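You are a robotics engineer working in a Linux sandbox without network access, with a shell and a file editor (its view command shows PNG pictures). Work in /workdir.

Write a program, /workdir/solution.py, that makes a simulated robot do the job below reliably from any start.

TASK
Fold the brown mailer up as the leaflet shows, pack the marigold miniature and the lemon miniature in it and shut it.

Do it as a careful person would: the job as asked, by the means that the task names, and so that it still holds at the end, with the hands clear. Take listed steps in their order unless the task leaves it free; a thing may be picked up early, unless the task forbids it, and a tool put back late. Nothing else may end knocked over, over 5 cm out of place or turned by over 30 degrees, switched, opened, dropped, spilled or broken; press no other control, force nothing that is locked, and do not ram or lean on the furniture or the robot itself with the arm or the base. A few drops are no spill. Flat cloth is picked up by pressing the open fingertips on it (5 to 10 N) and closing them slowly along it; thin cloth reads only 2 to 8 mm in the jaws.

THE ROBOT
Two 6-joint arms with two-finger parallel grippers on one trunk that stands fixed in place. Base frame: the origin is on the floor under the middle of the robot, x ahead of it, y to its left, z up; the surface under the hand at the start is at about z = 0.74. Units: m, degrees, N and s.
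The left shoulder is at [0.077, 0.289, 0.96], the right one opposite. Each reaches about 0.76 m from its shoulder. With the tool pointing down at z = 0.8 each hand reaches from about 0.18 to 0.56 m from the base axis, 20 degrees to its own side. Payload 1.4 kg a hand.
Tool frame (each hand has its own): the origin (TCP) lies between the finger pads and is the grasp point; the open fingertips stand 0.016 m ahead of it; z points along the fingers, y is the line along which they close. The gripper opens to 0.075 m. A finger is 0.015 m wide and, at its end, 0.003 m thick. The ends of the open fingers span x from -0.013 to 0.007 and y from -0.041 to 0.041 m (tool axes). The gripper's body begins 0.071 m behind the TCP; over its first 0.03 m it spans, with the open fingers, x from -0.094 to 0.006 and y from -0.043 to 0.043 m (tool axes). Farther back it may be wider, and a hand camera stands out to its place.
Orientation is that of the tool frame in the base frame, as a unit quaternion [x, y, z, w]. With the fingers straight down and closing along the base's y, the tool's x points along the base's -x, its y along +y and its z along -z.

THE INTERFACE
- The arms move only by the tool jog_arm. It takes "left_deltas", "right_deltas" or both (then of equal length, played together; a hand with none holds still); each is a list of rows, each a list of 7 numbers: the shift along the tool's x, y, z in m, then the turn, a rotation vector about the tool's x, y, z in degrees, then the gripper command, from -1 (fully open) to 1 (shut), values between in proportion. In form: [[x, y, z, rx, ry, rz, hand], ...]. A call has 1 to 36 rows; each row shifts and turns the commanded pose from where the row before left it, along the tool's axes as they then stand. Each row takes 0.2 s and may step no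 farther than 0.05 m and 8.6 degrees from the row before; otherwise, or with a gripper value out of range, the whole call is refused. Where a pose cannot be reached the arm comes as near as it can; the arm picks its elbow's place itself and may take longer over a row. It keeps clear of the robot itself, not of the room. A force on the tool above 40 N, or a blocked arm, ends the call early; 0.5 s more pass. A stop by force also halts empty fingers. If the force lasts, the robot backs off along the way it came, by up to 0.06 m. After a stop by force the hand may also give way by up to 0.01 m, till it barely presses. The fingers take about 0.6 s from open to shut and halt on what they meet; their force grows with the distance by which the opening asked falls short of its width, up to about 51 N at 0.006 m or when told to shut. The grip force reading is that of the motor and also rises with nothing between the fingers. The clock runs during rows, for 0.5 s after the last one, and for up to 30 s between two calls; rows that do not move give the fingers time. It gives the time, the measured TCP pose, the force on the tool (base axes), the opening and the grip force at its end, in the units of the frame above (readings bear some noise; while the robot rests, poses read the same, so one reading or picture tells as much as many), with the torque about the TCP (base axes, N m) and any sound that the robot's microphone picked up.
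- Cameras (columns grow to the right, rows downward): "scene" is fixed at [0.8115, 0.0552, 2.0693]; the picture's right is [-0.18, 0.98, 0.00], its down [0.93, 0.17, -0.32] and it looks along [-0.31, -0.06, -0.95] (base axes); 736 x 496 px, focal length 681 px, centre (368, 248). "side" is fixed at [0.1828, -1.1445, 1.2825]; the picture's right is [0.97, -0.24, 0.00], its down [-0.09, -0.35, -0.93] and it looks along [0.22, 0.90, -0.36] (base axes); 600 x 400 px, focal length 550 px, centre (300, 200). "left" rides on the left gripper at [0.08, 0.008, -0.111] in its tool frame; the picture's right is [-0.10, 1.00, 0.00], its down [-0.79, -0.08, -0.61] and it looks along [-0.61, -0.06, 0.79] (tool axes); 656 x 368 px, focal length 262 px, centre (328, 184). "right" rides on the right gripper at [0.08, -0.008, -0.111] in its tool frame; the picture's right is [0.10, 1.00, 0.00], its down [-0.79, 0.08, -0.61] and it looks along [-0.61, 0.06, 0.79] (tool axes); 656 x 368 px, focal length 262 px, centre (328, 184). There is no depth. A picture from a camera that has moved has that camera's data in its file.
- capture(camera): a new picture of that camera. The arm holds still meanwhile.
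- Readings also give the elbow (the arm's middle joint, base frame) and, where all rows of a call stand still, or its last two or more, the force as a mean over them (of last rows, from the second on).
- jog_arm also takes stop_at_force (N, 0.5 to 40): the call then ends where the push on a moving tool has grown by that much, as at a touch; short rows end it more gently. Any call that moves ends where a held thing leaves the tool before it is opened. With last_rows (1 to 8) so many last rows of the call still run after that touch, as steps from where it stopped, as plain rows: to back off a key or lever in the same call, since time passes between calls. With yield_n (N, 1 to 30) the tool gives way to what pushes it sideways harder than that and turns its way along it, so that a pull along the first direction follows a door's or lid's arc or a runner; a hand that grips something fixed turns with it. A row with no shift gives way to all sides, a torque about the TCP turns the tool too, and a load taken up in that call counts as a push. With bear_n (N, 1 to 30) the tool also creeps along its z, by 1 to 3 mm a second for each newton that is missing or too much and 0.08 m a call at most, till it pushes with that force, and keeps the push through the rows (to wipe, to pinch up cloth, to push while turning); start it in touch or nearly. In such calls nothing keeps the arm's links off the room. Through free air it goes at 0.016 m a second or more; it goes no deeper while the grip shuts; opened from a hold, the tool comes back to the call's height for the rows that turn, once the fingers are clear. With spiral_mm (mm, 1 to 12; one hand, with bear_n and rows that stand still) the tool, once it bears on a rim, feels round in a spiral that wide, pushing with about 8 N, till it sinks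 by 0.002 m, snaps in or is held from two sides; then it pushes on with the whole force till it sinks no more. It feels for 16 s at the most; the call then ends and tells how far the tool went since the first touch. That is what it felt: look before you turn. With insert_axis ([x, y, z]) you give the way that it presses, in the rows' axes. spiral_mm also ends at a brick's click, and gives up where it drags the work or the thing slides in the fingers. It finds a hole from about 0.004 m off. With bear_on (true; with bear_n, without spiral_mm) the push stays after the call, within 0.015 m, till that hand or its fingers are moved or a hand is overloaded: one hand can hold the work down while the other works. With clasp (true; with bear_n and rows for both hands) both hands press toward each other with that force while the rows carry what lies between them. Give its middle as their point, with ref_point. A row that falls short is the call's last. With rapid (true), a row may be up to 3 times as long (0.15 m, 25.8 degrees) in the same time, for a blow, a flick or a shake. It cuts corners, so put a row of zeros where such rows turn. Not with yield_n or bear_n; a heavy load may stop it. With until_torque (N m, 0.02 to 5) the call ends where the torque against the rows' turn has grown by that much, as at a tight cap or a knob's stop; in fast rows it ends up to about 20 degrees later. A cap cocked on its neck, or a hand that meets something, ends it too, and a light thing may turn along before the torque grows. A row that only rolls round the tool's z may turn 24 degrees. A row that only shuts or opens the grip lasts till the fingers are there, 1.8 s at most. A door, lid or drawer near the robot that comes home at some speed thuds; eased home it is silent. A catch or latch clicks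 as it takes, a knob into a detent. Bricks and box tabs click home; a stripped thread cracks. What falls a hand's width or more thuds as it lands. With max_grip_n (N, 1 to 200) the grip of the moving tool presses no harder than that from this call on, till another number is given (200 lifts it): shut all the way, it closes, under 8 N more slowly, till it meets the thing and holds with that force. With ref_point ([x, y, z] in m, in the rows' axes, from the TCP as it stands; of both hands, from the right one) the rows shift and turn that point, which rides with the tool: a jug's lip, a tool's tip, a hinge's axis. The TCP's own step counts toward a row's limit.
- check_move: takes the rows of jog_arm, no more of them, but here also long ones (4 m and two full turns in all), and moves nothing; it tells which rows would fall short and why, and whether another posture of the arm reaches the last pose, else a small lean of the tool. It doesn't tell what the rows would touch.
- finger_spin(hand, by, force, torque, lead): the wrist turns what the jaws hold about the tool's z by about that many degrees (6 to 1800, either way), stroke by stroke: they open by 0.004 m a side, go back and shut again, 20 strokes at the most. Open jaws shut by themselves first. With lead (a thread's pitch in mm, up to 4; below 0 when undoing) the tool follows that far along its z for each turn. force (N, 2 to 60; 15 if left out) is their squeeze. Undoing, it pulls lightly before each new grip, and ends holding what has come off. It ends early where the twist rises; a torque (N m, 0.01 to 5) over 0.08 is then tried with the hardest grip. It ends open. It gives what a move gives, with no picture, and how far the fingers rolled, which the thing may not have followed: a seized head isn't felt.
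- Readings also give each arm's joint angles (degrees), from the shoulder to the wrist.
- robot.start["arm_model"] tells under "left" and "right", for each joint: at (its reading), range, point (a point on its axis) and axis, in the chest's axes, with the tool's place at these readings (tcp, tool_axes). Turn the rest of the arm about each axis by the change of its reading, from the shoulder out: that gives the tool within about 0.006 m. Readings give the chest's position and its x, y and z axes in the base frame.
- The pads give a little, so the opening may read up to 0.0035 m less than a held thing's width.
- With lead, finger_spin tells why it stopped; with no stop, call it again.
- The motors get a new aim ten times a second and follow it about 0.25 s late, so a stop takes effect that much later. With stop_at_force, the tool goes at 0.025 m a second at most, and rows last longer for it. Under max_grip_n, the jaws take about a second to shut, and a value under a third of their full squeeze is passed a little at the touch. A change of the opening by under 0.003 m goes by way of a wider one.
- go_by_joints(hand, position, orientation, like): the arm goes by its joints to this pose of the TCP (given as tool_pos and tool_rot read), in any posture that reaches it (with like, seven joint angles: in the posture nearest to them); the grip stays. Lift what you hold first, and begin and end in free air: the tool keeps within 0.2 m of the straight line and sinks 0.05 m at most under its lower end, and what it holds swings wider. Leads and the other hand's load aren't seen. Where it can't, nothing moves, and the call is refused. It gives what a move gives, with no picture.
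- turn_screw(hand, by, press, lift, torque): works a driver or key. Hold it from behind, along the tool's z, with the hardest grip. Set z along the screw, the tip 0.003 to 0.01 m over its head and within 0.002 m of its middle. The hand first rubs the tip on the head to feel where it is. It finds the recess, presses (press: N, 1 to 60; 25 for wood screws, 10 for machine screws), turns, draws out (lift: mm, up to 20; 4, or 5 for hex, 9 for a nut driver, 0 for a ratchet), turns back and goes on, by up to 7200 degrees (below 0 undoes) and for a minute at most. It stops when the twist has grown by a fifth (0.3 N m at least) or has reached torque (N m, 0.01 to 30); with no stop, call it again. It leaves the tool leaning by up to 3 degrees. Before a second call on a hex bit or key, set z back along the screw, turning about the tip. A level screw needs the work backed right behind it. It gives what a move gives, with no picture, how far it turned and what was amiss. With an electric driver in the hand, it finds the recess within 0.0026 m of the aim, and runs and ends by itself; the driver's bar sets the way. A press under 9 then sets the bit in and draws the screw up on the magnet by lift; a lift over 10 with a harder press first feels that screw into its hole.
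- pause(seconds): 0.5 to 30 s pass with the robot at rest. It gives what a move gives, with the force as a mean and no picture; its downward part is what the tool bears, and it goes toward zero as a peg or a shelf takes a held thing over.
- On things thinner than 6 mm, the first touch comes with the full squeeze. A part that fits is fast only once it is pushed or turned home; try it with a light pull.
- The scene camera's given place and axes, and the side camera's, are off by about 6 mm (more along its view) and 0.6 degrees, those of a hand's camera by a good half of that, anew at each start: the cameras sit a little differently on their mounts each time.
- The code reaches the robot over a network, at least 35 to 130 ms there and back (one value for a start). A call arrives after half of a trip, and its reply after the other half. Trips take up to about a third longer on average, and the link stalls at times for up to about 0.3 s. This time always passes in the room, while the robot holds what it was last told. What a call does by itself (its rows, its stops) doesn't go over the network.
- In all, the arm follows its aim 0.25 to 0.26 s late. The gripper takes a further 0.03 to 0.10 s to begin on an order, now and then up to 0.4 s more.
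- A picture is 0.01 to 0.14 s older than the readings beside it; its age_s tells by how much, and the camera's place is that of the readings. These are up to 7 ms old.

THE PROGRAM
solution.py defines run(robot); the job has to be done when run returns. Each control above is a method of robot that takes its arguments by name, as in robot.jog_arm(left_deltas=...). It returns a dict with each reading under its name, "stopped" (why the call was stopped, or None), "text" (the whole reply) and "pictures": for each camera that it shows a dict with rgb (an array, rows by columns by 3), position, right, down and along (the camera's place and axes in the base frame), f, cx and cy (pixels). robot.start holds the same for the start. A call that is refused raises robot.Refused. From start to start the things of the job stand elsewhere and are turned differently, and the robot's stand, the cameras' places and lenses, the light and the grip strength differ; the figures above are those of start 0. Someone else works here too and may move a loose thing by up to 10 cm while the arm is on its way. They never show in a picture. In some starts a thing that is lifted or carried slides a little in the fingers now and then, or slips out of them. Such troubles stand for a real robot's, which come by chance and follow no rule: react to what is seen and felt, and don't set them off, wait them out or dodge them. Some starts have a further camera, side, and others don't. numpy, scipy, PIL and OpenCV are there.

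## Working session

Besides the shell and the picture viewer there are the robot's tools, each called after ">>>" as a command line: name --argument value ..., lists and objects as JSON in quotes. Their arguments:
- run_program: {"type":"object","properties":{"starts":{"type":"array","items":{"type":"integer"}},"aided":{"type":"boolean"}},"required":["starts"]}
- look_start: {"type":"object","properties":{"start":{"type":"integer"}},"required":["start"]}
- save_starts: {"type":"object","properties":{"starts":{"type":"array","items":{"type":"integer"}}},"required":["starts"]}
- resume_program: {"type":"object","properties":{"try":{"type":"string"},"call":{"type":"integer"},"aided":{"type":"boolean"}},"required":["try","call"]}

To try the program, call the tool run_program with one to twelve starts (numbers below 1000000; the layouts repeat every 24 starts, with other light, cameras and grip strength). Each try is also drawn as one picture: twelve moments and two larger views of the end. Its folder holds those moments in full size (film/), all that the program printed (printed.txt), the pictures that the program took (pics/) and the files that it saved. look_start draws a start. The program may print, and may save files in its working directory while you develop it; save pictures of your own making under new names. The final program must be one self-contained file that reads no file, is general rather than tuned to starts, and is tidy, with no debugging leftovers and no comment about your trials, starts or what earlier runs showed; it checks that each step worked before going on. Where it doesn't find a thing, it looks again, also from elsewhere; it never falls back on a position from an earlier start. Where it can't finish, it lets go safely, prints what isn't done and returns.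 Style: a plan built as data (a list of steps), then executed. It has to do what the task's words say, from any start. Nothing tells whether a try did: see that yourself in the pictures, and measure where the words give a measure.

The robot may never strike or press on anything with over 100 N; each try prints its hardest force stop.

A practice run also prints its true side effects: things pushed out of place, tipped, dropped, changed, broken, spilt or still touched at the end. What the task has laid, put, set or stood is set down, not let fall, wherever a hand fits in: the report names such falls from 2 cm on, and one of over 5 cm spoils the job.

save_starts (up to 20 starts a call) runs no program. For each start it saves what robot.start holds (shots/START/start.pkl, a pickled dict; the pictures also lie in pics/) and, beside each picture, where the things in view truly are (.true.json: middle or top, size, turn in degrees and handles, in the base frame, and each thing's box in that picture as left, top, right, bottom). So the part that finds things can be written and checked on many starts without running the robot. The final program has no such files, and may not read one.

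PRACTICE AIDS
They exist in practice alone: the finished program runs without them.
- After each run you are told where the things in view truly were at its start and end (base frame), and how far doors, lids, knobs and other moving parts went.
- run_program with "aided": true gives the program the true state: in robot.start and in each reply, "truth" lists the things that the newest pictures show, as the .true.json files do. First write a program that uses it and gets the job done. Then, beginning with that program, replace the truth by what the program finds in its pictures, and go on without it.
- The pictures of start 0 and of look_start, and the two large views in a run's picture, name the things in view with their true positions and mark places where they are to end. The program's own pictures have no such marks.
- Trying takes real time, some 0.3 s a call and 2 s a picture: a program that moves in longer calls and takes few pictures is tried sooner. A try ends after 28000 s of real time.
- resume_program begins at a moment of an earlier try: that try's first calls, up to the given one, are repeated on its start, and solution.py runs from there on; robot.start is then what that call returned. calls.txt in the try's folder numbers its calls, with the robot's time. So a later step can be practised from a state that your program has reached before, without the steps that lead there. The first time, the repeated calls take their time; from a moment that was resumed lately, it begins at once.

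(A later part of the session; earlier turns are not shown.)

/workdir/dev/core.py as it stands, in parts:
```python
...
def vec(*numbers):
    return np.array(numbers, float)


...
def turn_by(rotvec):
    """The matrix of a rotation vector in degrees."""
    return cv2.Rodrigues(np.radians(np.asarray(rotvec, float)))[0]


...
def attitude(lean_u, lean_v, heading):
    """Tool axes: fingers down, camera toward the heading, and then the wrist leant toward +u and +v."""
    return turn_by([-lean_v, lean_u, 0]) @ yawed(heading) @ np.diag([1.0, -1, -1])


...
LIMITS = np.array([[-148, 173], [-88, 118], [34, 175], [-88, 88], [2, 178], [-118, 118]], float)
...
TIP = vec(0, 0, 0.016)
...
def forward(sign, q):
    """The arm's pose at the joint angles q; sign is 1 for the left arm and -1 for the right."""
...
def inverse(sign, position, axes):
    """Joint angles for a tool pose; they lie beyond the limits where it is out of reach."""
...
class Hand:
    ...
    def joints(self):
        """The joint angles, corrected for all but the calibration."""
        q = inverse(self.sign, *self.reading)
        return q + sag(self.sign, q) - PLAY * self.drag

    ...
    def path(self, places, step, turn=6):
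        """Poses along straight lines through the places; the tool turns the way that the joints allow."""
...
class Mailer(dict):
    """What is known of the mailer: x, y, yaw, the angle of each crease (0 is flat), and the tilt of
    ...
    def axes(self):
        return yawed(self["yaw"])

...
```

```bash
cd /workdir; python - <<'E'
import sys; sys.path.insert(0,'dev')
from core import *
np.set_printoptions(precision=0,suppress=True,linewidth=200)
m=Mailer(dict(x=0.435,yaw=-90)); crease=vec(0,55,159)
for lean,head in((54,180),(45,180),(35,180),(65,180),(54,0),(65,0),(40,0),(0,180),(20,180)):
    print(lean,head)
    for d in(5,35,65,80,96,110):
        ax=m.axes@attitude(lean,0,head); tip=m.centre+m.axes@(crease+vec(52,0,21))/1000; piv=m.centre+m.axes@crease/1000; R=turn_by(m.axes[:,0]*d)
        ax=R@ax; tip=piv+R@(tip-piv); q=inverse(-1,tip-ax@TIP,ax); a=forward(-1,q)
        print('   ',d,q,'margin %.0f'%min((q-LIMITS[:,0]).min(),(LIMITS[:,1]-q).min()),'wrist',1000*a.joints[4],1000*a.joints[3])
E
```

```text
54 180
    5 [ 10.  37.  93.  32.  38. 106.] margin 12 wrist [ 482. -226.  992.] [ 460. -230. 1061.]
    35 [ 11.  28. 118. -11.  43. 103.] margin 15 wrist [ 437. -226.  975.] [ 386. -236. 1027.]
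    65 [ 12.  32. 132. -55.  47.  97.] margin 21 wrist [ 406. -226.  938.] [ 338. -240.  963.]
    80 [ 12.  40. 134. -76.  48.  93.] margin 12 wrist [ 398. -226.  915.] [ 328. -241.  925.]
    96 [ 12.  50. 132. -97.  48.  88.] margin -9 wrist [ 398. -226.  889.] [ 326. -242.  883.]
    110 [  12.   59.  127. -112.   48.   84.] margin -24 wrist [ 403. -226.  867.] [ 334. -241.  847.]
45 180
    5 [ 12.  35.  89.  40.  47. 106.] margin 12 wrist [ 480. -213. 1018.] [ 460. -217. 1088.]
    35 [ 14.  23. 119.  -6.  54. 104.] margin 14 wrist [ 422. -213.  997.] [ 372. -225. 1049.]
    65 [ 15.  27. 137. -54.  59.  97.] margin 21 wrist [ 382. -213.  949.] [ 316. -231.  975.]
    80 [ 16.  37. 140. -79.  60.  93.] margin 9 wrist [ 373. -213.  920.] [ 303. -232.  930.]
    96 [  16.   50.  137. -102.   61.   88.] margin -14 wrist [ 371. -213.  887.] [ 301. -232.  880.]
    110 [  15.   61.  131. -118.   60.   84.] margin -30 wrist [ 378. -213.  858.] [ 310. -231.  838.]
35 180
    5 [ 14.  34.  84.  47.  57. 107.] margin 11 wrist [ 477. -193. 1044.] [ 459. -198. 1115.]
    35 [ 17.  18. 119.   0.  66. 105.] margin 13 wrist [ 406. -193. 1018.] [ 359. -208. 1072.]
    65 [ 20.  22. 141. -52.  73.  99.] margin 19 wrist [ 358. -193.  961.] [ 294. -216.  987.]
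    80 [ 20.  34. 145. -80.  75.  94.] margin 8 wrist [ 347. -193.  924.] [ 279. -218.  935.]
    96 [  21.   50.  142. -107.   75.   88.] margin -19 wrist [ 345. -193.  884.] [ 277. -219.  877.]
    110 [  20.   63.  134. -124.   74.   83.] margin -36 wrist [ 353. -193.  849.] [ 287. -217.  828.]
65 180
    5 [  9.  40.  96.  21.  27. 109.] margin 9 wrist [ 485. -236.  957.] [ 458. -241. 1025.]
    35 [  9.  35. 115. -17.  31. 105.] margin 13 wrist [ 456. -236.  947.] [ 403. -245.  996.]
    65 [ 10.  39. 125. -55.  34.  97.] margin 21 wrist [ 437. -236.  924.] [ 369. -248.  947.]
    80 [ 10.  44. 126. -73.  35.  93.] margin 15 wrist [ 432. -236.  909.] [ 361. -249.  919.]
    96 [ 10.  51. 125. -90.  35.  88.] margin -2 wrist [ 432. -236.  893.] [ 360. -249.  887.]
    110 [  10.   57.  121. -103.   34.   84.] margin -15 wrist [ 435. -236.  879.] [ 365. -248.  860.]
54 0
    5 [ 17.  31.  86.  37.  41. -64.] margin 39 wrist [ 476. -174. 1063.] [ 445. -183. 1129.]
    35 [ 21.  15. 121.  -7.  50. -68.] margin 48 wrist [ 396. -174. 1033.] [ 342. -194. 1079.]
    65 [ 24.  20. 143. -57.  59. -78.] margin 31 wrist [ 341. -174.  968.] [ 277. -203.  990.]
    80 [ 25.  33. 147. -83.  61. -85.] margin 5 wrist [ 328. -174.  928.] [ 262. -205.  936.]
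    96 [  25.   50.  144. -108.   61.  -93.] margin -20 wrist [ 327. -174.  882.] [ 261. -205.  877.]
    110 [  25.   64.  136. -123.   60.  -99.] margin -35 wrist [ 336. -174.  843.] [ 271. -204.  826.]
65 0
    5 [ 14.  31.  93.  26.  29. -61.] margin 27 wrist [ 478. -199. 1037.] [ 442. -208. 1100.]
    35 [ 16.  19. 123. -16.  36. -68.] margin 34 wrist [ 411. -199. 1012.] [ 353. -216. 1055.]
    65 [ 18.  25. 141. -60.  42. -79.] margin 28 wrist [ 365. -199.  957.] [ 298. -221.  977.]
    80 [ 19.  36. 143. -83.  44. -85.] margin 5 wrist [ 354. -199.  923.] [ 285. -223.  931.]
    96 [  19.   49.  141. -104.   44.  -93.] margin -16 wrist [ 353. -199.  885.] [ 283. -223.  880.]
    110 [  19.   61.  134. -117.   43.  -99.] margin -29 wrist [ 360. -199.  852.] [ 292. -222.  836.]
40 0
    5 [ 22.  34.  75.  50.  55. -63.] margin 38 wrist [ 473. -136. 1088.] [ 449. -146. 1156.]
    35 [ 27.  13. 117.   2.  68. -66.] margin 52 wrist [ 381. -136. 1054.] [ 333. -160. 1104.]
    65 [ 32.  17. 143. -51.  80. -77.] margin 32 wrist [ 318. -136.  979.] [ 260. -173. 1003.]
    80 [ 34.  31. 148. -81.  84. -84.] margin 7 wrist [ 303. -136.  932.] [ 243. -177.  942.]
    96 [  34.   51.  144. -110.   84.  -93.] margin -22 wrist [ 302. -136.  879.] [ 241. -177.  873.]
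    110 [  33.   67.  135. -126.   82. -101.] margin -38 wrist [ 312. -136.  834.] [ 253. -174.  815.]
0 180
    5 [ 26.  44.  54.  77.  92. 116.] margin 2 wrist [ 472.  -96. 1102.] [ 467.  -99. 1175.]
    35 [ 33.  17. 106.  27. 108. 118.] margin -0 wrist [ 373.  -96. 1066.] [ 342. -116. 1129.]
    65 [ 40.  16. 137. -32. 125. 109.] margin 9 wrist [305. -96. 985.] [ 257. -136. 1023.]
    80 [ 42.  30. 144. -71. 131.  99.] margin 17 wrist [289. -96. 934.] [ 236. -143.  951.]
    96 [  42.   53.  140. -111.  132.   85.] margin -23 wrist [287. -96. 878.] [ 233. -144.  867.]
    110 [  41.   70.  128. -134.  128.   74.] margin -46 wrist [298. -96. 829.] [ 248. -139.  798.]
20 180
    5 [ 19.  36.  74.  59.  73. 110.] margin 8 wrist [ 474. -156. 1076.] [ 461. -161. 1148.]
    35 [ 24.  15. 116.  10.  84. 109.] margin 9 wrist [ 388. -156. 1045.] [ 345. -175. 1101.]
    65 [ 28.  17. 143. -46.  96. 102.] margin 16 wrist [ 329. -156.  974.] [ 270. -188. 1003.]
    80 [ 29.  31. 148. -80.  99.  95.] margin 8 wrist [ 315. -156.  930.] [ 252. -192.  942.]
    96 [  30.   51.  144. -111.  100.   87.] margin -23 wrist [ 313. -156.  880.] [ 250. -192.  873.]
    110 [  29.   67.  134. -130.   97.   80.] margin -42 wrist [ 323. -156.  838.] [ 262. -189.  814.]
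```

```bash
cd /workdir && ls && wc -l src/* && cat src/1_arm.py
```

```text
avg.py
build.py
dev
fitarm.py
fitkp.py
geo.py
last.sh
mont.py
o.sh
off
pics
runs
s.sh
shots
solution.py
src
start0
survey.py
top.py
v
z.py
  319 src/1_arm.py
   83 src/2_mailer.py
  207 src/3_see.py
   77 src/4_watch.py
  303 src/5_fold.py
  103 src/7_lid.py
 1092 total
"""Fold the brown mailer, pack the two miniatures in it and shut it.

Places on the mailer are in millimetres in its own frame: u runs along it, v toward the lid and z up
from the table. For the left hand u is mirrored, so one set of moves serves both sides.
"""
import re
from collections import namedtuple

import cv2
import numpy as np
from scipy.ndimage import map_coordinates
from scipy.optimize import least_squares
from scipy.spatial.transform import Rotation

TABLE = 0.74


class Trouble(Exception):
    """A move did not go as meant."""


class Slip(Trouble):
    """What the jaws carried has left them."""


# ---------------------------------------------------------------- geometry

def vec(*numbers):
    return np.array(numbers, float)


def unit(v):
    return np.asarray(v, float) / np.linalg.norm(v)


def cos_sin(degrees):
    return np.cos(np.radians(degrees)), np.sin(np.radians(degrees))


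def wrap(degrees):
    return (degrees + 180) % 360 - 180


def turn_by(rotvec):
    """The matrix of a rotation vector in degrees."""
    return cv2.Rodrigues(np.radians(np.asarray(rotvec, float)))[0]


def turn_of(matrix):
    """The rotation vector, in degrees, of a matrix."""
    return np.degrees(Rotation.from_matrix(matrix).as_rotvec())


def yawed(degrees):
    return turn_by([0, 0, degrees])


def attitude(lean_u, lean_v, heading):
    """Tool axes: fingers down, camera toward the heading, and then the wrist leant toward +u and +v."""
    return turn_by([-lean_v, lean_u, 0]) @ yawed(heading) @ np.diag([1.0, -1, -1])


# ---------------------------------------------------------------- the arms

LIMITS = np.array([[-148, 173], [-88, 118], [34, 175], [-88, 88], [2, 178], [-118, 118]], float)
STIFFNESS = vec(300, 450, 250, 13, 15, 15)           # N m per radian
FRICTION = vec(0.08, 0.2, 0.12, 0.58, 0.62, 0.65)    # degrees that a joint trails its command
PLAY = vec(0.1, 0.07, 0.04, 0.12, 0.16, 0.15)        # degrees that it trails its own reading
SAG = vec(0, 0, 0.11, 0.45, 0.42, 0)                 # degrees per N m that it gives unseen
LINKS = np.array([[0.02, 0, 0], [0, 0, 0.264], [-0.06, 0, 0.245], [0, 0, 0.0733], [0, 0, 0], [0.044, 0, 0.167]])
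TIP = vec(0, 0, 0.016)

Arm = namedtuple("Arm", "position axes joints joint_axes")


def forward(sign, q):
    """The arm's pose at the joint angles q; sign is 1 for the left arm and -1 for the right."""
    local = np.array([[0, 0, -sign], [0, 1, 0], [0, 1, 0], [0, 1, 0], [-sign, 0, 0], [0, 0, -sign]], float)
    position, axes, joints, joint_axes = vec(0.06, sign * 0.3, 0.96), np.eye(3), [], []
    for axis, angle, link in zip(local, q - vec(0, 0, 0, 0, 90, 0), LINKS):
        joints.append(position)
        joint_axes.append(axes @ axis)
        axes = axes @ turn_by(axis * angle)
        position = position + axes @ link
    return Arm(position, axes, np.array(joints), np.array(joint_axes))


def inverse(sign, position, axes):
    """Joint angles for a tool pose; they lie beyond the limits where it is out of reach."""
    wrist = position - axes @ LINKS[5] - vec(0.06, sign * 0.3, 0.96)
    azimuth = np.degrees(np.arctan2(wrist[1], wrist[0]))
    local = yawed(-azimuth) @ axes
    sway = np.degrees(np.arcsin(-local[1, 2]))
    pitch = np.degrees(np.arctan2(local[0, 2], local[2, 2])) % 360
    rest = (turn_by([0, pitch, 0]) @ turn_by([sway, 0, 0])).T @ local
    roll = np.degrees(np.arctan2(rest[1, 0], rest[0, 0]))
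    c, s = cos_sin(pitch)
    out, up = np.hypot(wrist[0], wrist[1]) - 0.02 - 0.0733 * s, wrist[2] - 0.0733 * c
    upper, fore, span = 0.264, np.hypot(0.06, 0.245), np.hypot(out, up)
    bend = np.arccos(np.clip((span ** 2 - upper ** 2 - fore ** 2) / (2 * upper * fore), -1, 1))
    shoulder = np.degrees(np.arctan2(out, up) - np.arctan2(fore * np.sin(bend), upper + fore * np.cos(bend)))
    elbow = np.degrees(bend + np.arctan2(0.06, 0.245))
    return vec(-sign * azimuth, shoulder, elbow, pitch - shoulder - elbow, 90 - sign * sway, -sign * roll)


def torques(arm, point, force):
    return (np.cross(point - arm.joints, force) * arm.joint_axes).sum(1)


def sag(sign, q):
    """How far the arm's weight bends each joint beyond its reading."""
    arm = forward(sign, q)
    masses = ((0.9, arm.joints[2:4].mean(0), 3), (0.8, arm.joints[3] / 4 + arm.joints[4] * 3 / 4, 4),
              (0.7, arm.position + arm.axes @ vec(-0.035, 0, -0.09), 6))
    return SAG * sum(torques(arm, point, vec(0, 0, -9.81 * mass)) * (np.arange(6) < n) for mass, point, n in masses)


# A fingertip place in the mailer's frame. lean: see attitude; gap: the opening; jaw: 1 or -1 puts the
# inner or outer fingertip there instead of their middle; push: the force to exert there, in N.
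At = namedtuple("At", "u v z lean gap jaw push", defaults=(0, 0, (0, 0, 0)))
Pose = namedtuple("Pose", "position axes gap")

FAST, BRISK, SLOW, CREEP = 0.035, 0.02, 0.008, 0.005    # metres in a row


class Link:
    """The robot and its latest readings."""

    def __init__(self, robot):
        self.robot, self.readings, self.clicks, self.hands = robot, dict(robot.start), 0, []

    def call(self, control, **arguments):
        try:
            reply = getattr(self.robot, control)(**arguments)
        except self.robot.Refused as refusal:
            raise Trouble(str(refusal))
        self.readings.update(reply)
        self.clicks += reply["text"].count("click")
        return reply

    def wait(self, seconds):
        self.call("pause", seconds=seconds)

    def play(self, paths, carrying=False, **options):
        """Lead each hand through its list of poses, one pose a row, all hands together."""
        for hand, poses in paths.items():
            if min(map(hand.margin, poses)) < 0:
                raise Trouble(f"the {hand.name} hand cannot reach that far")
        while paths:
            length = min(36, max(map(len, paths.values())))
            paths = {hand: poses + poses[-1:] * (length - len(poses)) for hand, poses in paths.items()}
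            rows = {hand.name + "_deltas": [hand.row_to(pose) for pose in poses[:length]] for hand, poses in paths.items()}
            reply = self.call("jog_arm", **rows, **options)
            stop = reply["stopped"] or ("a pose was out of reach" if "out of reach" in reply["text"] else "")
            if not stop:
                paths = {hand: poses[length:] for hand, poses in paths.items() if poses[length:]}
            elif "held thing" in stop and not carrying:    # card that springs from the jaws; both hands must aim anew
                row = re.search(r"row (\d+)", stop)
                paths = {hand: paths[hand][int(row[1]) - 1 if row else 0:] if hand in paths else [hand.wanted] * 2 for hand in self.hands}
                for hand, poses in paths.items():
                    hand.sent, hand.wanted = hand.reading, poses[0]
            else:
                for hand in self.hands:
                    hand.start_afresh()
                raise Slip(stop) if "held thing" in stop else Trouble(stop)


class Hand:
    """One arm, moved by where its fingers truly are rather than by where they are read."""

    def __init__(self, link, name, mailer):
        self.link, self.name, self.mailer = link, name, mailer
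        self.sign = 1 if name == "left" else -1
        self.offsets, self.shift, self.mount = np.zeros(6), np.zeros(3), np.zeros(6)    # from calibration
        self.gap = 75
        self.start_afresh()
        link.hands.append(self)

    def start_afresh(self):
        self.drag = np.zeros(6)    # -1 to 1: the way that each joint last moved
        self.trim = np.zeros(3)
        self.sent = self.reading
        self.wanted = self.pose

    @property
    def reading(self):
        readings = self.link.readings
        return vec(*readings[self.name + "_tool_pos"]), Rotation.from_quat(readings[self.name + "_tool_rot"]).as_matrix()

    @property
    def joints(self):
        """The joint angles, corrected for all but the calibration."""
        q = inverse(self.sign, *self.reading)
        return q + sag(self.sign, q) - PLAY * self.drag

    @property
    def arm(self):
        arm = forward(self.sign, self.joints + self.offsets)
        return arm._replace(position=arm.position + self.shift, joints=arm.joints + self.shift)

    @property
    def pose(self):
        return Pose(*self.arm[:2], self.gap)

    @property
    def opening(self):
        return 1000 * self.link.readings[self.name + "_opening"]

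    @property
    def force(self):
        return vec(*self.link.readings[self.name + "_ft_force"])

    @property
    def fingertips(self):
        pose = self.pose
        return pose.position + pose.axes @ TIP

    @property
    def tip(self):
        """The fingertips' place in the mailer's frame."""
        return 1000 * self.mailer.axes.T @ (self.fingertips - self.mailer.centre) * vec(-self.sign, 1, 1)

    def joints_for(self, pose):
        return inverse(self.sign, pose.position + self.trim - self.shift, pose.axes) - self.offsets

    def margin(self, place):
        """Degrees left to the nearest joint limit there; below 0 it is out of reach."""
        q = self.joints_for(self.pose_at(place))
        return min((q - LIMITS[:, 0]).min(), (LIMITS[:, 1] - q).min())

    def row_to(self, pose):
        """The row that brings the fingers to a pose, leading them by what friction and weight hold back."""
        q = self.joints_for(pose)
        self.drag = np.clip(self.drag + 1.5 * (q - self.joints_for(self.wanted)) / FRICTION, -1, 1)
        position, axes = forward(self.sign, q - sag(self.sign, q) + (FRICTION + PLAY) * self.drag)[:2]
        before, before_axes = self.sent
        shift, turn = before_axes.T @ (position - before), turn_of(before_axes.T @ axes)
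        share = 1 / max(1, np.linalg.norm(shift) / 0.048, np.linalg.norm(turn) / 8.3)
        self.sent = before + before_axes @ shift * share, before_axes @ turn_by(turn * share)
        self.wanted, self.gap = pose, pose.gap
        return [float(number) for number in (*shift * share, *turn * share, 1 - 2 * pose.gap / 75)]

    def pose_at(self, at, mailer=None):
        if isinstance(at, Pose):
            return at
        mailer = mailer or self.mailer
        side, frame = -self.sign, mailer.axes
        lean_u, lean_v, heading = at.lean
        axes = frame @ attitude(side * lean_u, lean_v, heading if side > 0 else 180 - heading)
        tip = mailer.centre + frame @ vec(side * at.u, at.v, at.z) / 1000
        position = tip - axes @ (TIP + vec(0, side * at.jaw * at.gap / 2000, 0))
        return self.pushing(Pose(position, axes, at.gap), frame @ (vec(*at.push) * vec(side, 1, 1)))

    def pushing(self, pose, force):
        """The pose to ask for so that the fingertips, held at the given one, exert the force."""
        if not np.any(force):
            return pose
        q = inverse(self.sign, pose.position - self.shift, pose.axes)
        load = torques(forward(self.sign, q), pose.position + pose.axes @ TIP - self.shift, force)
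        arm = forward(self.sign, q + np.degrees(load / STIFFNESS))
        return Pose(arm.position + self.shift, arm.axes, pose.gap)

    def upright(self, tip, force=0, heading=180, gap=0):
        """The pose with the fingertips at a point of the robot's frame that leans least toward the shoulder."""
        inward = unit(vec(0.06, self.sign * 0.3) - tip[:2])
        for lean in range(0, 50, 2):
            axes = attitude(*lean * inward, heading)
            pose = Pose(tip - axes @ TIP, axes, gap)
            if self.margin(pose) > 6:
                break
        return self.pushing(pose, force)

    def path(self, places, step, turn=6):
        """Poses along straight lines through the places; the tool turns the way that the joints allow."""
        poses, last = [], self.wanted
        for goal in map(self.pose_at, places):
            q0, q1 = (inverse(self.sign, pose.position - self.shift, pose.axes) for pose in (last, goal))
            sweep = [forward(self.sign, q0 + (q1 - q0) * t).axes for t in np.linspace(0, 1, 7)]
            swing = 6 * max(np.linalg.norm(turn_of(a.T @ b)) for a, b in zip(sweep, sweep[1:]))
            shift = goal.position - last.position
            n = int(np.ceil(max(np.linalg.norm(shift) / step, swing / turn, 0.5)))
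            poses += [Pose(last.position + shift * t, forward(self.sign, q0 + (q1 - q0) * t).axes, goal.gap)
                      for t in np.arange(1, n + 1) / n]
            last = goal
        return poses

    def go(self, *places, step=BRISK, turn=6, **options):
        self.link.play({self: self.path(places, step, turn)}, **options)

    def settle(self):
        """In free air: trim away what the fingertips still miss their place by."""
        wanted = self.wanted
        miss = wanted.position + wanted.axes @ TIP - self.fingertips
        self.trim = self.trim + miss
        self.wanted = wanted._replace(position=wanted.position - miss)

    def grip(self, gap, **options):
        self.link.play({self: [self.wanted._replace(gap=gap)] * 4}, **options)

    def feel(self, u, v, lean, gap=0):
        """Lower the fingertips till they stand on something; gives the height to ask for to just touch it."""
        self.go(At(u, v, 15, lean, gap), step=0.012)
        self.settle()
        self.go(At(u, v, 8, lean, gap), step=CREEP)
        free, droop = self.force[2], self.tip[2] - 8
        for z in np.arange(3.5, -9, -2.2):
            self.go(At(u, v, z, lean, gap), step=CREEP)
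            load, short = self.force[2] - free, self.tip[2] - droop - z
            if load > 3 or (load > 1 and short > 1):
                return z + max(short, 0) + 0.1 * load
        raise Trouble("felt nothing under the fingers")

    def hold_down(self, u, v, lean, gap=0, force=17):
        self.feel(u, v, lean, gap)
        self.held = At(*self.tip, lean, gap)
        self.go(self.held._replace(push=(0, 0, -force)), step=CREEP)

    def ease_off(self):
        self.go(self.held, self.held._replace(z=self.held.z + 12), step=SLOW)
```

```bash
cd /workdir && cat src/2_mailer.py src/3_see.py src/4_watch.py
```

```text
# ---------------------------------------------------------------- the mailer

def mirrored(outline):
    return [(-u, v) for u, v in reversed(outline)]


def symmetric(outline):
    return outline + mirrored(outline)


# parent: the panel that it hangs on; hinge: a point of the crease; axis: about which it folds up
Panel = namedtuple("Panel", "parent hinge axis outline")


def blank():
    ear = [(88.3, 55.5), (135, 55.5), (138, 59), (138, 89.5), (112, 104.5), (88.3, 105.8)]
    wing = [(82.4, 108.5), (95, 112.5), (106, 121), (116, 133), (123, 144), (128.5, 156), (128.5, 192), (82.4, 208.5)]
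    tabs = [(149.5, -51.5), (202, -48.5), (202, -41), (203.6, -39), (203.6, -18), (202, -16)]
    panels = {
        "base": Panel(None, (0, 0), (0, 0), symmetric([(90.8, -53.5), (90.8, 53.5)])),
        "front": Panel("base", (0, -53.5), (-1, 0),
                       symmetric([(0.1, -96.2), (7.4, -99.3), (10.5, -106.7), (88.3, -106.7), (88.3, -53.5)])),
        "back": Panel("base", (0, 53.5), (1, 0), symmetric([(88.3, 53.5), (88.3, 107.6)])),
        "lid": Panel("back", (0, 107.6), (1, 0), symmetric([(82.4, 107.6), (82.4, 212.1)])),
        "tuck": Panel("lid", (0, 212.1), (1, 0),
                      symmetric([(78.5, 212.1), (78.5, 242), (76.3, 249), (71.7, 255.2), (66, 259.2), (59, 261)])),
    }
    for side, sign in (("right", 1), ("left", -1)):
        for name, parent, u, outline in (
                ("front ear", "front", 88.3, [(u, -v) for u, v in reversed(ear)]),
                ("back ear", "back", 88.3, ear),
                ("wing", "lid", 82.4, wing),
                ("outer", "base", 90.8, [(90.8, -54.3), (144.9, -54.3), (144.9, 54.3), (90.8, 54.3)]),
                ("top", side + " outer", 144.9, [(144.9, -52), (149.5, -51.5), (149.5, 51.5), (144.9, 52)]),
                ("inner", side + " top", 149.5, tabs + [(u, -v) for u, v in reversed(tabs)])):
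            panels[f"{side} {name}"] = Panel(parent, (sign * u, 0), (0, -sign), outline if sign > 0 else mirrored(outline))
    return panels


def rim_of(outline, spacing=5):
    """Points along an outline, each with the outline's direction there."""
    corners, points = np.array(outline, float), []
    for a, b in zip(corners, np.roll(corners, -1, 0)):
        n = max(1, round(np.linalg.norm(b - a) / spacing))
        points += [(*(a + (b - a) * (i + 0.5) / n), *unit(b - a)) for i in range(n)]
    return np.array(points)


PANELS = blank()
RIMS = {name: rim_of(panel.outline) for name, panel in PANELS.items()}


class Mailer(dict):
    """What is known of the mailer: x, y, yaw, the angle of each crease (0 is flat), and the tilt of
    the base about its back crease while the mailer lies on its back wall."""

    def __init__(self, known=()):
        super().__init__(dict.fromkeys(("x", "y", "yaw", "tilt", *PANELS), 0.0), **dict(known))

    @property
    def centre(self):
        return vec(self["x"], self["y"], TABLE)

    @property
    def axes(self):
        return yawed(self["yaw"])

    def placings(self):
        """For each panel the matrix that takes its flat (u, v, 1) into the robot's frame."""
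        placed = {None: (self.axes / 1000, self.centre + vec(0, 0, 0.00075))}
        for name, panel in PANELS.items():
            axes, origin = placed[panel.parent]
            hinge, fold = vec(*panel.hinge, 0), turn_by(vec(*panel.axis, 0) * self[name])
            if name == "base":
                hinge, fold = vec(0, 53.5, 0), turn_by([-self["tilt"], 0, 0])
            placed[name] = axes @ fold, origin + axes @ (hinge - fold @ hinge)
        return {name: np.column_stack([placed[name][0][:, :2], placed[name][1]]) for name in PANELS}


def placed(placing, points):
    return np.asarray(points) @ placing[:, :2].T + placing[:, 2]


# ---------------------------------------------------------------- pictures

def block(xs, ys, zs):
    return np.array([(x, y, z) for x in xs for y in ys for z in zs], float) / 1000


FINGER = np.vstack([block((-7, 6), (0, 3), (16,)), block((-24, 6), (0, 8), (-10,)), block((-90, 6), (0, 22), (-71,))])
HAND_PARTS = (block((-94, 10), (-48, 48), (-68, -105)), block((-78, -10), (-34, 34), (-100, -200)))
CAMERA_PARTS = (block((72, 100), (-22, 22), (-105, -135)), block((-20, 80), (-10, 10), (-115, -130)))


class View:
    """A picture with its camera. Card tells from the grey table by warmth, the log of yellow over blue."""

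    def __init__(self, picture):
        self.rgb = np.asarray(picture["rgb"])
        self.position = vec(*picture["position"])
        self.axes = Rotation.from_matrix(np.column_stack([picture[k] for k in ("right", "down", "along")])).as_matrix()
        self.focal, self.middle = picture["f"], vec(picture["cx"], picture["cy"]) - 0.5
        self.smooth = cv2.GaussianBlur(self.rgb.astype(np.float32), (0, 0), 0.8) + 6
        self.warmth = np.log(self.smooth[..., :2].mean(2) / self.smooth[..., 2])
        self.hidden = np.zeros(self.warmth.shape, np.uint8)

    def depth(self, points):
        return (points - self.position) @ self.axes[:, 2]

    def pixels(self, points):
        local = (points - self.position) @ self.axes
        return local[..., :2] / np.maximum(local[..., 2:], 0.01) * self.focal + self.middle

    def on_plane(self, pixels, height):
        rays = np.concatenate([(pixels - self.middle) / self.focal, np.ones(pixels.shape[:-1] + (1,))], -1) @ self.axes.T
        return self.position + rays * (height - self.position[2]) / rays[..., 2:]

    @staticmethod
    def sample(image, pixels, outside=np.nan, order=1):
        return map_coordinates(image, [pixels[..., 1], pixels[..., 0]], order=order, cval=outside)

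    def paint(self, image, points, value=1):
        if (self.depth(points) > 0.01).any():
            cv2.fillPoly(image, [np.round(self.pixels(points) * 8).astype(np.int32)], value, shift=3)

    def hide(self, solids, margin=7):
        """Take no notice of what these convex solids may cover."""
        mask = np.zeros_like(self.hidden)
        for corners in solids:
            if (self.depth(corners) > 0.01).any():
                cv2.fillConvexPoly(mask, cv2.convexHull(np.clip(self.pixels(corners), -5000, 5000).astype(np.int32)), 1)
        self.hidden |= cv2.dilate(mask, np.ones((2 * margin + 1,) * 2, np.uint8))

    def silhouette(self, placings):
        """Per panel the flat rim points that lie on the mailer's silhouette, with its outward normals."""
        mask, found = np.zeros_like(self.hidden), {}
        for name, panel in PANELS.items():
            self.paint(mask, placed(placings[name], panel.outline))
        for name, rim in RIMS.items():
            points = placed(placings[name], rim[:, :2])
            pixels = self.pixels(points)
            along = self.pixels(placed(placings[name], rim[:, :2] + rim[:, 2:])) - pixels
            normals = along[:, ::-1] * [1, -1] / (np.linalg.norm(along, axis=1, keepdims=True) + 1e-9)
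            normals[self.sample(mask, pixels + 3 * normals, 2, 0) == 1] *= -1
            inside, near, far = (self.sample(mask, pixels + t * normals, 2, 0) for t in (-3, 3, 5))
            keep = (inside == 1) & (near + far == 0) & (self.sample(self.hidden, pixels, 1, 0) == 0) & (self.depth(points) > 0.03)
            if keep.any():
                found[name] = rim[keep, :2], normals[keep]
        return found

    def steps(self, pixels, normals, reach):
        """How far along each normal the card ends, and whether such an end was seen."""
        offsets = np.arange(-reach - 2, reach + 2.01, 0.5)
        line = pixels[:, None] + offsets[:, None] * normals[:, None]
        warmth, hidden = self.sample(self.warmth, line), self.sample(self.hidden, line, 1, 0)
        drop = np.nan_to_num(warmth[:, :-8] - warmth[:, 8:]) * (hidden[:, :-8] + hidden[:, 8:] == 0)
        offsets = offsets[4:-4]
        best = np.argmax(np.minimum(drop, 0.3) * (1 - 0.3 * (offsets / reach) ** 2) + 0.3 * drop, 1)
        peak = drop[np.arange(len(drop)), best]
        weights = np.maximum(drop - 0.6 * peak[:, None], 0) * (abs(offsets - offsets[best][:, None]) <= 2.5)
        return weights @ offsets / (weights.sum(1) + 1e-9), peak > 0.12


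def solids_of(hand, own_view):
    """The arm as convex solids."""
    arm, half = hand.arm, hand.opening / 2000
    parts = [FINGER * vec(1, k, 1) + vec(0, k * half, 0) for k in (1, -1)] + list(HAND_PARTS[:1] if own_view else HAND_PARTS + CAMERA_PARTS)
    solids = [part @ arm.axes.T + arm.position for part in parts]
    if not own_view:
        ball = np.vstack([block((-30, 30), (-30, 30), (-30, 30)), np.eye(3) * 0.05, np.eye(3) * -0.05])
        solids += [np.vstack([a + ball, b + ball]) for a, b in zip(arm.joints[1:4], arm.joints[2:5])]
    return solids


def robust_step(slopes, misses, seen, scale, values, spreads):
    """The change of the values that best closes the misses, and the information that these give."""
    prior, change = np.diag(1 / spreads ** 2), np.zeros(len(values))
    for _ in range(6):
        weighted = slopes.T * seen / (1 + ((misses - slopes @ change) / scale) ** 2)
        change = np.linalg.solve(weighted @ slopes + prior, weighted @ misses - prior @ values)
    return change, weighted @ slopes


def aim_camera(view, mailer, search, spreads):
    """Correct a view's camera till the mailer's outline fits. Gives the share of the outline that does,
    and the information on the camera's turn and place."""
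    placings, position, axes = mailer.placings(), view.position, view.axes

    def move(values):
        view.axes, view.position = axes @ turn_by(values[:3]), position + values[3:]

    def outline():
        found = view.silhouette(placings)
        if sum(len(normals) for _, normals in found.values()) < 40:
            raise Trouble("too little of the mailer is in view")
        return (np.vstack([placed(placings[name], points) for name, (points, _) in found.items()]),
                np.vstack([normals for _, normals in found.values()]))

    def contrast(values):
        move(values)
        pixels = view.pixels(points)
        drop = view.sample(view.warmth, pixels - 6 * normals) - view.sample(view.warmth, pixels + 6 * normals)
        return np.clip(np.nan_to_num(drop), -0.3, 0.3) @ (view.sample(view.hidden, pixels, 1, 0) == 0)

    points, normals = outline()
    swings = np.arange(-search, search + 0.1, 1.25)
    values = max((vec(a, b, c, 0, 0, 0) for a in swings for b in swings for c in swings[::3] / 2), key=contrast) if search else np.zeros(6)
    for reach in (14, 10, 7, 5, 4, 3, 3)[0 if search else 3:]:
        move(values)
        points, normals = outline()
        pixels, slopes = view.pixels(points), []
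        misses, seen = view.steps(pixels, normals, reach)
        for nudge in np.diag(spreads / 100):
            move(values + nudge)
            slopes.append(((view.pixels(points) - pixels) * normals).sum(1) / nudge.sum())
        change, information = robust_step(np.array(slopes).T, misses, seen, reach / 4, values, spreads)
        values = values + change
    move(values)
    return np.mean(seen & (abs(misses) < 1.5)), information


def find_blank(view):
    """The flat blank's place in a view, by sliding and turning its shape over the table seen from above."""
    cell, size = 0.004, 141
    xs, ys = np.arange(0.0, 0.95, cell), np.arange(-0.65, 0.65, cell)
    pixels = view.pixels(np.stack([*np.meshgrid(xs, ys, indexing="ij"), np.full((len(xs), len(ys)), TABLE)], -1))
    warmth = np.where(view.sample(view.hidden, pixels, 1, 0) == 0, view.sample(view.warmth, pixels), np.nan)
    table = np.nanpercentile(warmth[(xs > 0.36) & (xs < 0.62)][:, abs(ys) < 0.45], 25)
    cardness = np.nan_to_num(np.clip((warmth - table - 0.25) / 0.12, -1, 1)).astype(np.float32)
    found = []
    for yaw in range(-180, 180, 3):
        shape = np.zeros((size, size), np.uint8)
        for panel in PANELS.values():
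            corners = np.array(panel.outline) @ yawed(yaw)[:2, :2].T / 1000 / cell + size // 2
            cv2.fillPoly(shape, [np.round(corners[:, ::-1] * 8).astype(np.int32)], 1, shift=3)
        band = 2.0 * shape - cv2.dilate(shape, np.ones((9, 9))) - 0.75 * cv2.erode(shape, np.ones((9, 9)))
        scores = cv2.matchTemplate(cardness, band.astype(np.float32), cv2.TM_CCORR) / abs(band).sum()
        i, j = np.unravel_index(scores.argmax(), scores.shape)
        found.append((scores.max(), xs[i + size // 2], ys[j + size // 2], yaw))
    return max(found)


def fit_mailer(views, mailer, spreads, reaches=(9, 6, 4, 3, 3)):
    """Refine the named figures of the mailer on its outline. Gives the share of the outline that fits."""
    names, widths = list(spreads), vec(*spreads.values())
    prior = vec(*(mailer[name] for name in names))
    for reach in reaches:
        placings = mailer.placings()
        outlines = [(view, view.silhouette(placings)) for view in views]
        outlines = [(view, found, np.vstack([n for _, n in found.values()])) for view, found in outlines if found]
        if not outlines:
            return 0

        def project(placings):
            return [view.pixels(np.vstack([placed(placings[name], points) for name, (points, _) in found.items()]))
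                    for view, found, _ in outlines]

        pixels = project(placings)
        normals = np.vstack([normals for _, _, normals in outlines])
        misses, seen = np.hstack([view.steps(x, n, reach) for (view, _, n), x in zip(outlines, pixels)])
        slopes = [((np.vstack(project(Mailer({**mailer, name: mailer[name] + width / 100}).placings())) - np.vstack(pixels))
                   * normals).sum(1) * 100 / width for name, width in spreads.items()]
        values = vec(*(mailer[name] for name in names))
        change, _ = robust_step(np.array(slopes).T, misses, seen / 4, reach / 4, values - prior, widths)
        mailer.update(zip(names, values + change))
    return np.mean((seen > 0) & (abs(misses) < 1.5))


def camera_of(hand, joints, mounted, offsets, shift, mount):
    """Where a hand's camera truly is, given its nominal place and axes in the tool's frame."""
    arm = forward(hand.sign, joints + offsets)
    return arm.position + shift + arm.axes @ (mounted[0] + mount[:3]), arm.axes @ turn_by(mount[3:]) @ mounted[1]


def calibrate(hand, sightings):
    """Fit the arm's joint offsets, its shift and its camera's mount to where the camera was seen to be."""
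    spreads = vec(1.5, 0.3, 0.3, 3.5, 2.5, 3, 0.02, 0.015, 0.005, 0.005, 0.003, 0.005, 0.35, 0.35, 0.35)

    def misses(values):
        result = [values]
        for joints, mounted, position, axes, weight in sightings:
            p, r = camera_of(hand, joints, mounted, *np.split(values * spreads, [6, 9]))
            result.append(weight @ np.concatenate([turn_of(axes.T @ r), p - position]))
        return np.concatenate(result)

    start = np.concatenate([hand.offsets, hand.shift, hand.mount]) / spreads
    fit = least_squares(misses, start, loss="soft_l1", f_scale=2, max_nfev=12)
    hand.offsets, hand.shift, hand.mount = np.split(fit.x * spreads, [6, 9])



# ---------------------------------------------------------------- knowing where things are

SURVEY_FRAME = Mailer(dict(x=0.42, yaw=-90))
SURVEY = (At(110, -40, 90, (10, 10, 15)), At(150, -50, 130, (-20, 0, 15)), At(170, -30, 120, (-10, -50, 300)),
          At(70, -70, 90, (50, -10, 270)), At(90, 0, 80, (0, -10, 270)), At(150, -70, 90, (50, 10, 195)),
          At(60, -50, 120, (30, -40, 225)), At(0, -10, 100, (-20, -30, 240)), At(70, 0, 130, (50, 10, 180)))
REST = At(400, -120, 215, (0, 0, 270))


class Watcher:
    """The robot with its hands and cameras, and what it knows of the mailer."""

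    def __init__(self, robot):
        self.link, self.mailer = Link(robot), Mailer()
        self.left, self.right = self.hands = [Hand(self.link, name, self.mailer) for name in ("left", "right")]
        self.fixed = {name: None for name in ("scene", "side") if name in robot.start["pictures"]}

    def other(self, hand):
        return self.right if hand is self.left else self.left

    def together(self, moves, step=BRISK, **options):
        self.link.play({hand: hand.path(places, step) for hand, places in moves.items()}, **options)

    def rest(self):
        self.together({hand: [hand.pose_at(REST, SURVEY_FRAME)] for hand in self.hands}, step=FAST)

    def view(self, camera):
        view = View(self.link.call("capture", camera=camera)["pictures"][camera])
        if self.fixed.get(camera):
            view.position, view.axes = self.fixed[camera]
        for hand in self.hands:
            if hand.name == camera:
                position, axes = hand.reading
                view.mounted = axes.T @ (view.position - position), axes.T @ view.axes
                view.position, view.axes = camera_of(hand, hand.joints, view.mounted, hand.offsets, hand.shift, hand.mount)
            view.hide(solids_of(hand, hand.name == camera))
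        return view

    def find_mailer(self):
        view = self.view("scene")
        self.mailer.update(zip(("x", "y", "yaw"), find_blank(view)[1:]))
        if fit_mailer([view], self.mailer, dict(x=0.02, y=0.02, yaw=5)) < 0.5:
            raise Trouble("found no flat mailer")
        return view

    def survey(self, hand):
        """Calibrate an arm by looking at the flat blank in several postures."""
        sightings = []
        for place in SURVEY:
            hand.go(hand.pose_at(place, SURVEY_FRAME), step=FAST)
            view = self.view(hand.name)
            share, information = aim_camera(view, self.mailer, (14, 6, 6, 3)[min(len(sightings), 3)], vec(5, 5, 5, 0.02, 0.02, 0.02))
            if share > 0.55:
                noise = np.linalg.inv(information) + np.diag(vec(0.12, 0.12, 0.12, 0.0005, 0.0005, 0.0005) ** 2)
                sightings.append((hand.joints, view.mounted, view.position, view.axes, np.linalg.cholesky(np.linalg.inv(noise)).T / 1.5))
                calibrate(hand, sightings)
                hand.wanted = hand.pose
        hand.go(hand.pose_at(REST, SURVEY_FRAME), step=FAST)
        if len(sightings) < 6:
            raise Trouble(f"the {hand.name} camera made out too little of the mailer")

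    def calibrate_all(self):
        self.rest()
        view = self.find_mailer()
        aim_camera(view, self.mailer, 0, vec(0.6, 0.6, 0.6, 0.006, 0.006, 0.012))
        self.fixed["scene"] = view.position, view.axes
        if "side" in self.fixed:
            view = self.view("side")
            aim_camera(view, self.mailer, 2.5, vec(0.8, 0.8, 0.8, 0.02, 0.02, 0.008))
            self.fixed["side"] = view.position, view.axes
        for hand in self.hands:
            self.survey(hand)

    def look(self, **spreads):
        fit_mailer([self.view(camera) for camera in self.fixed], self.mailer, dict(x=0.01, y=0.01, yaw=4, **spreads))
```

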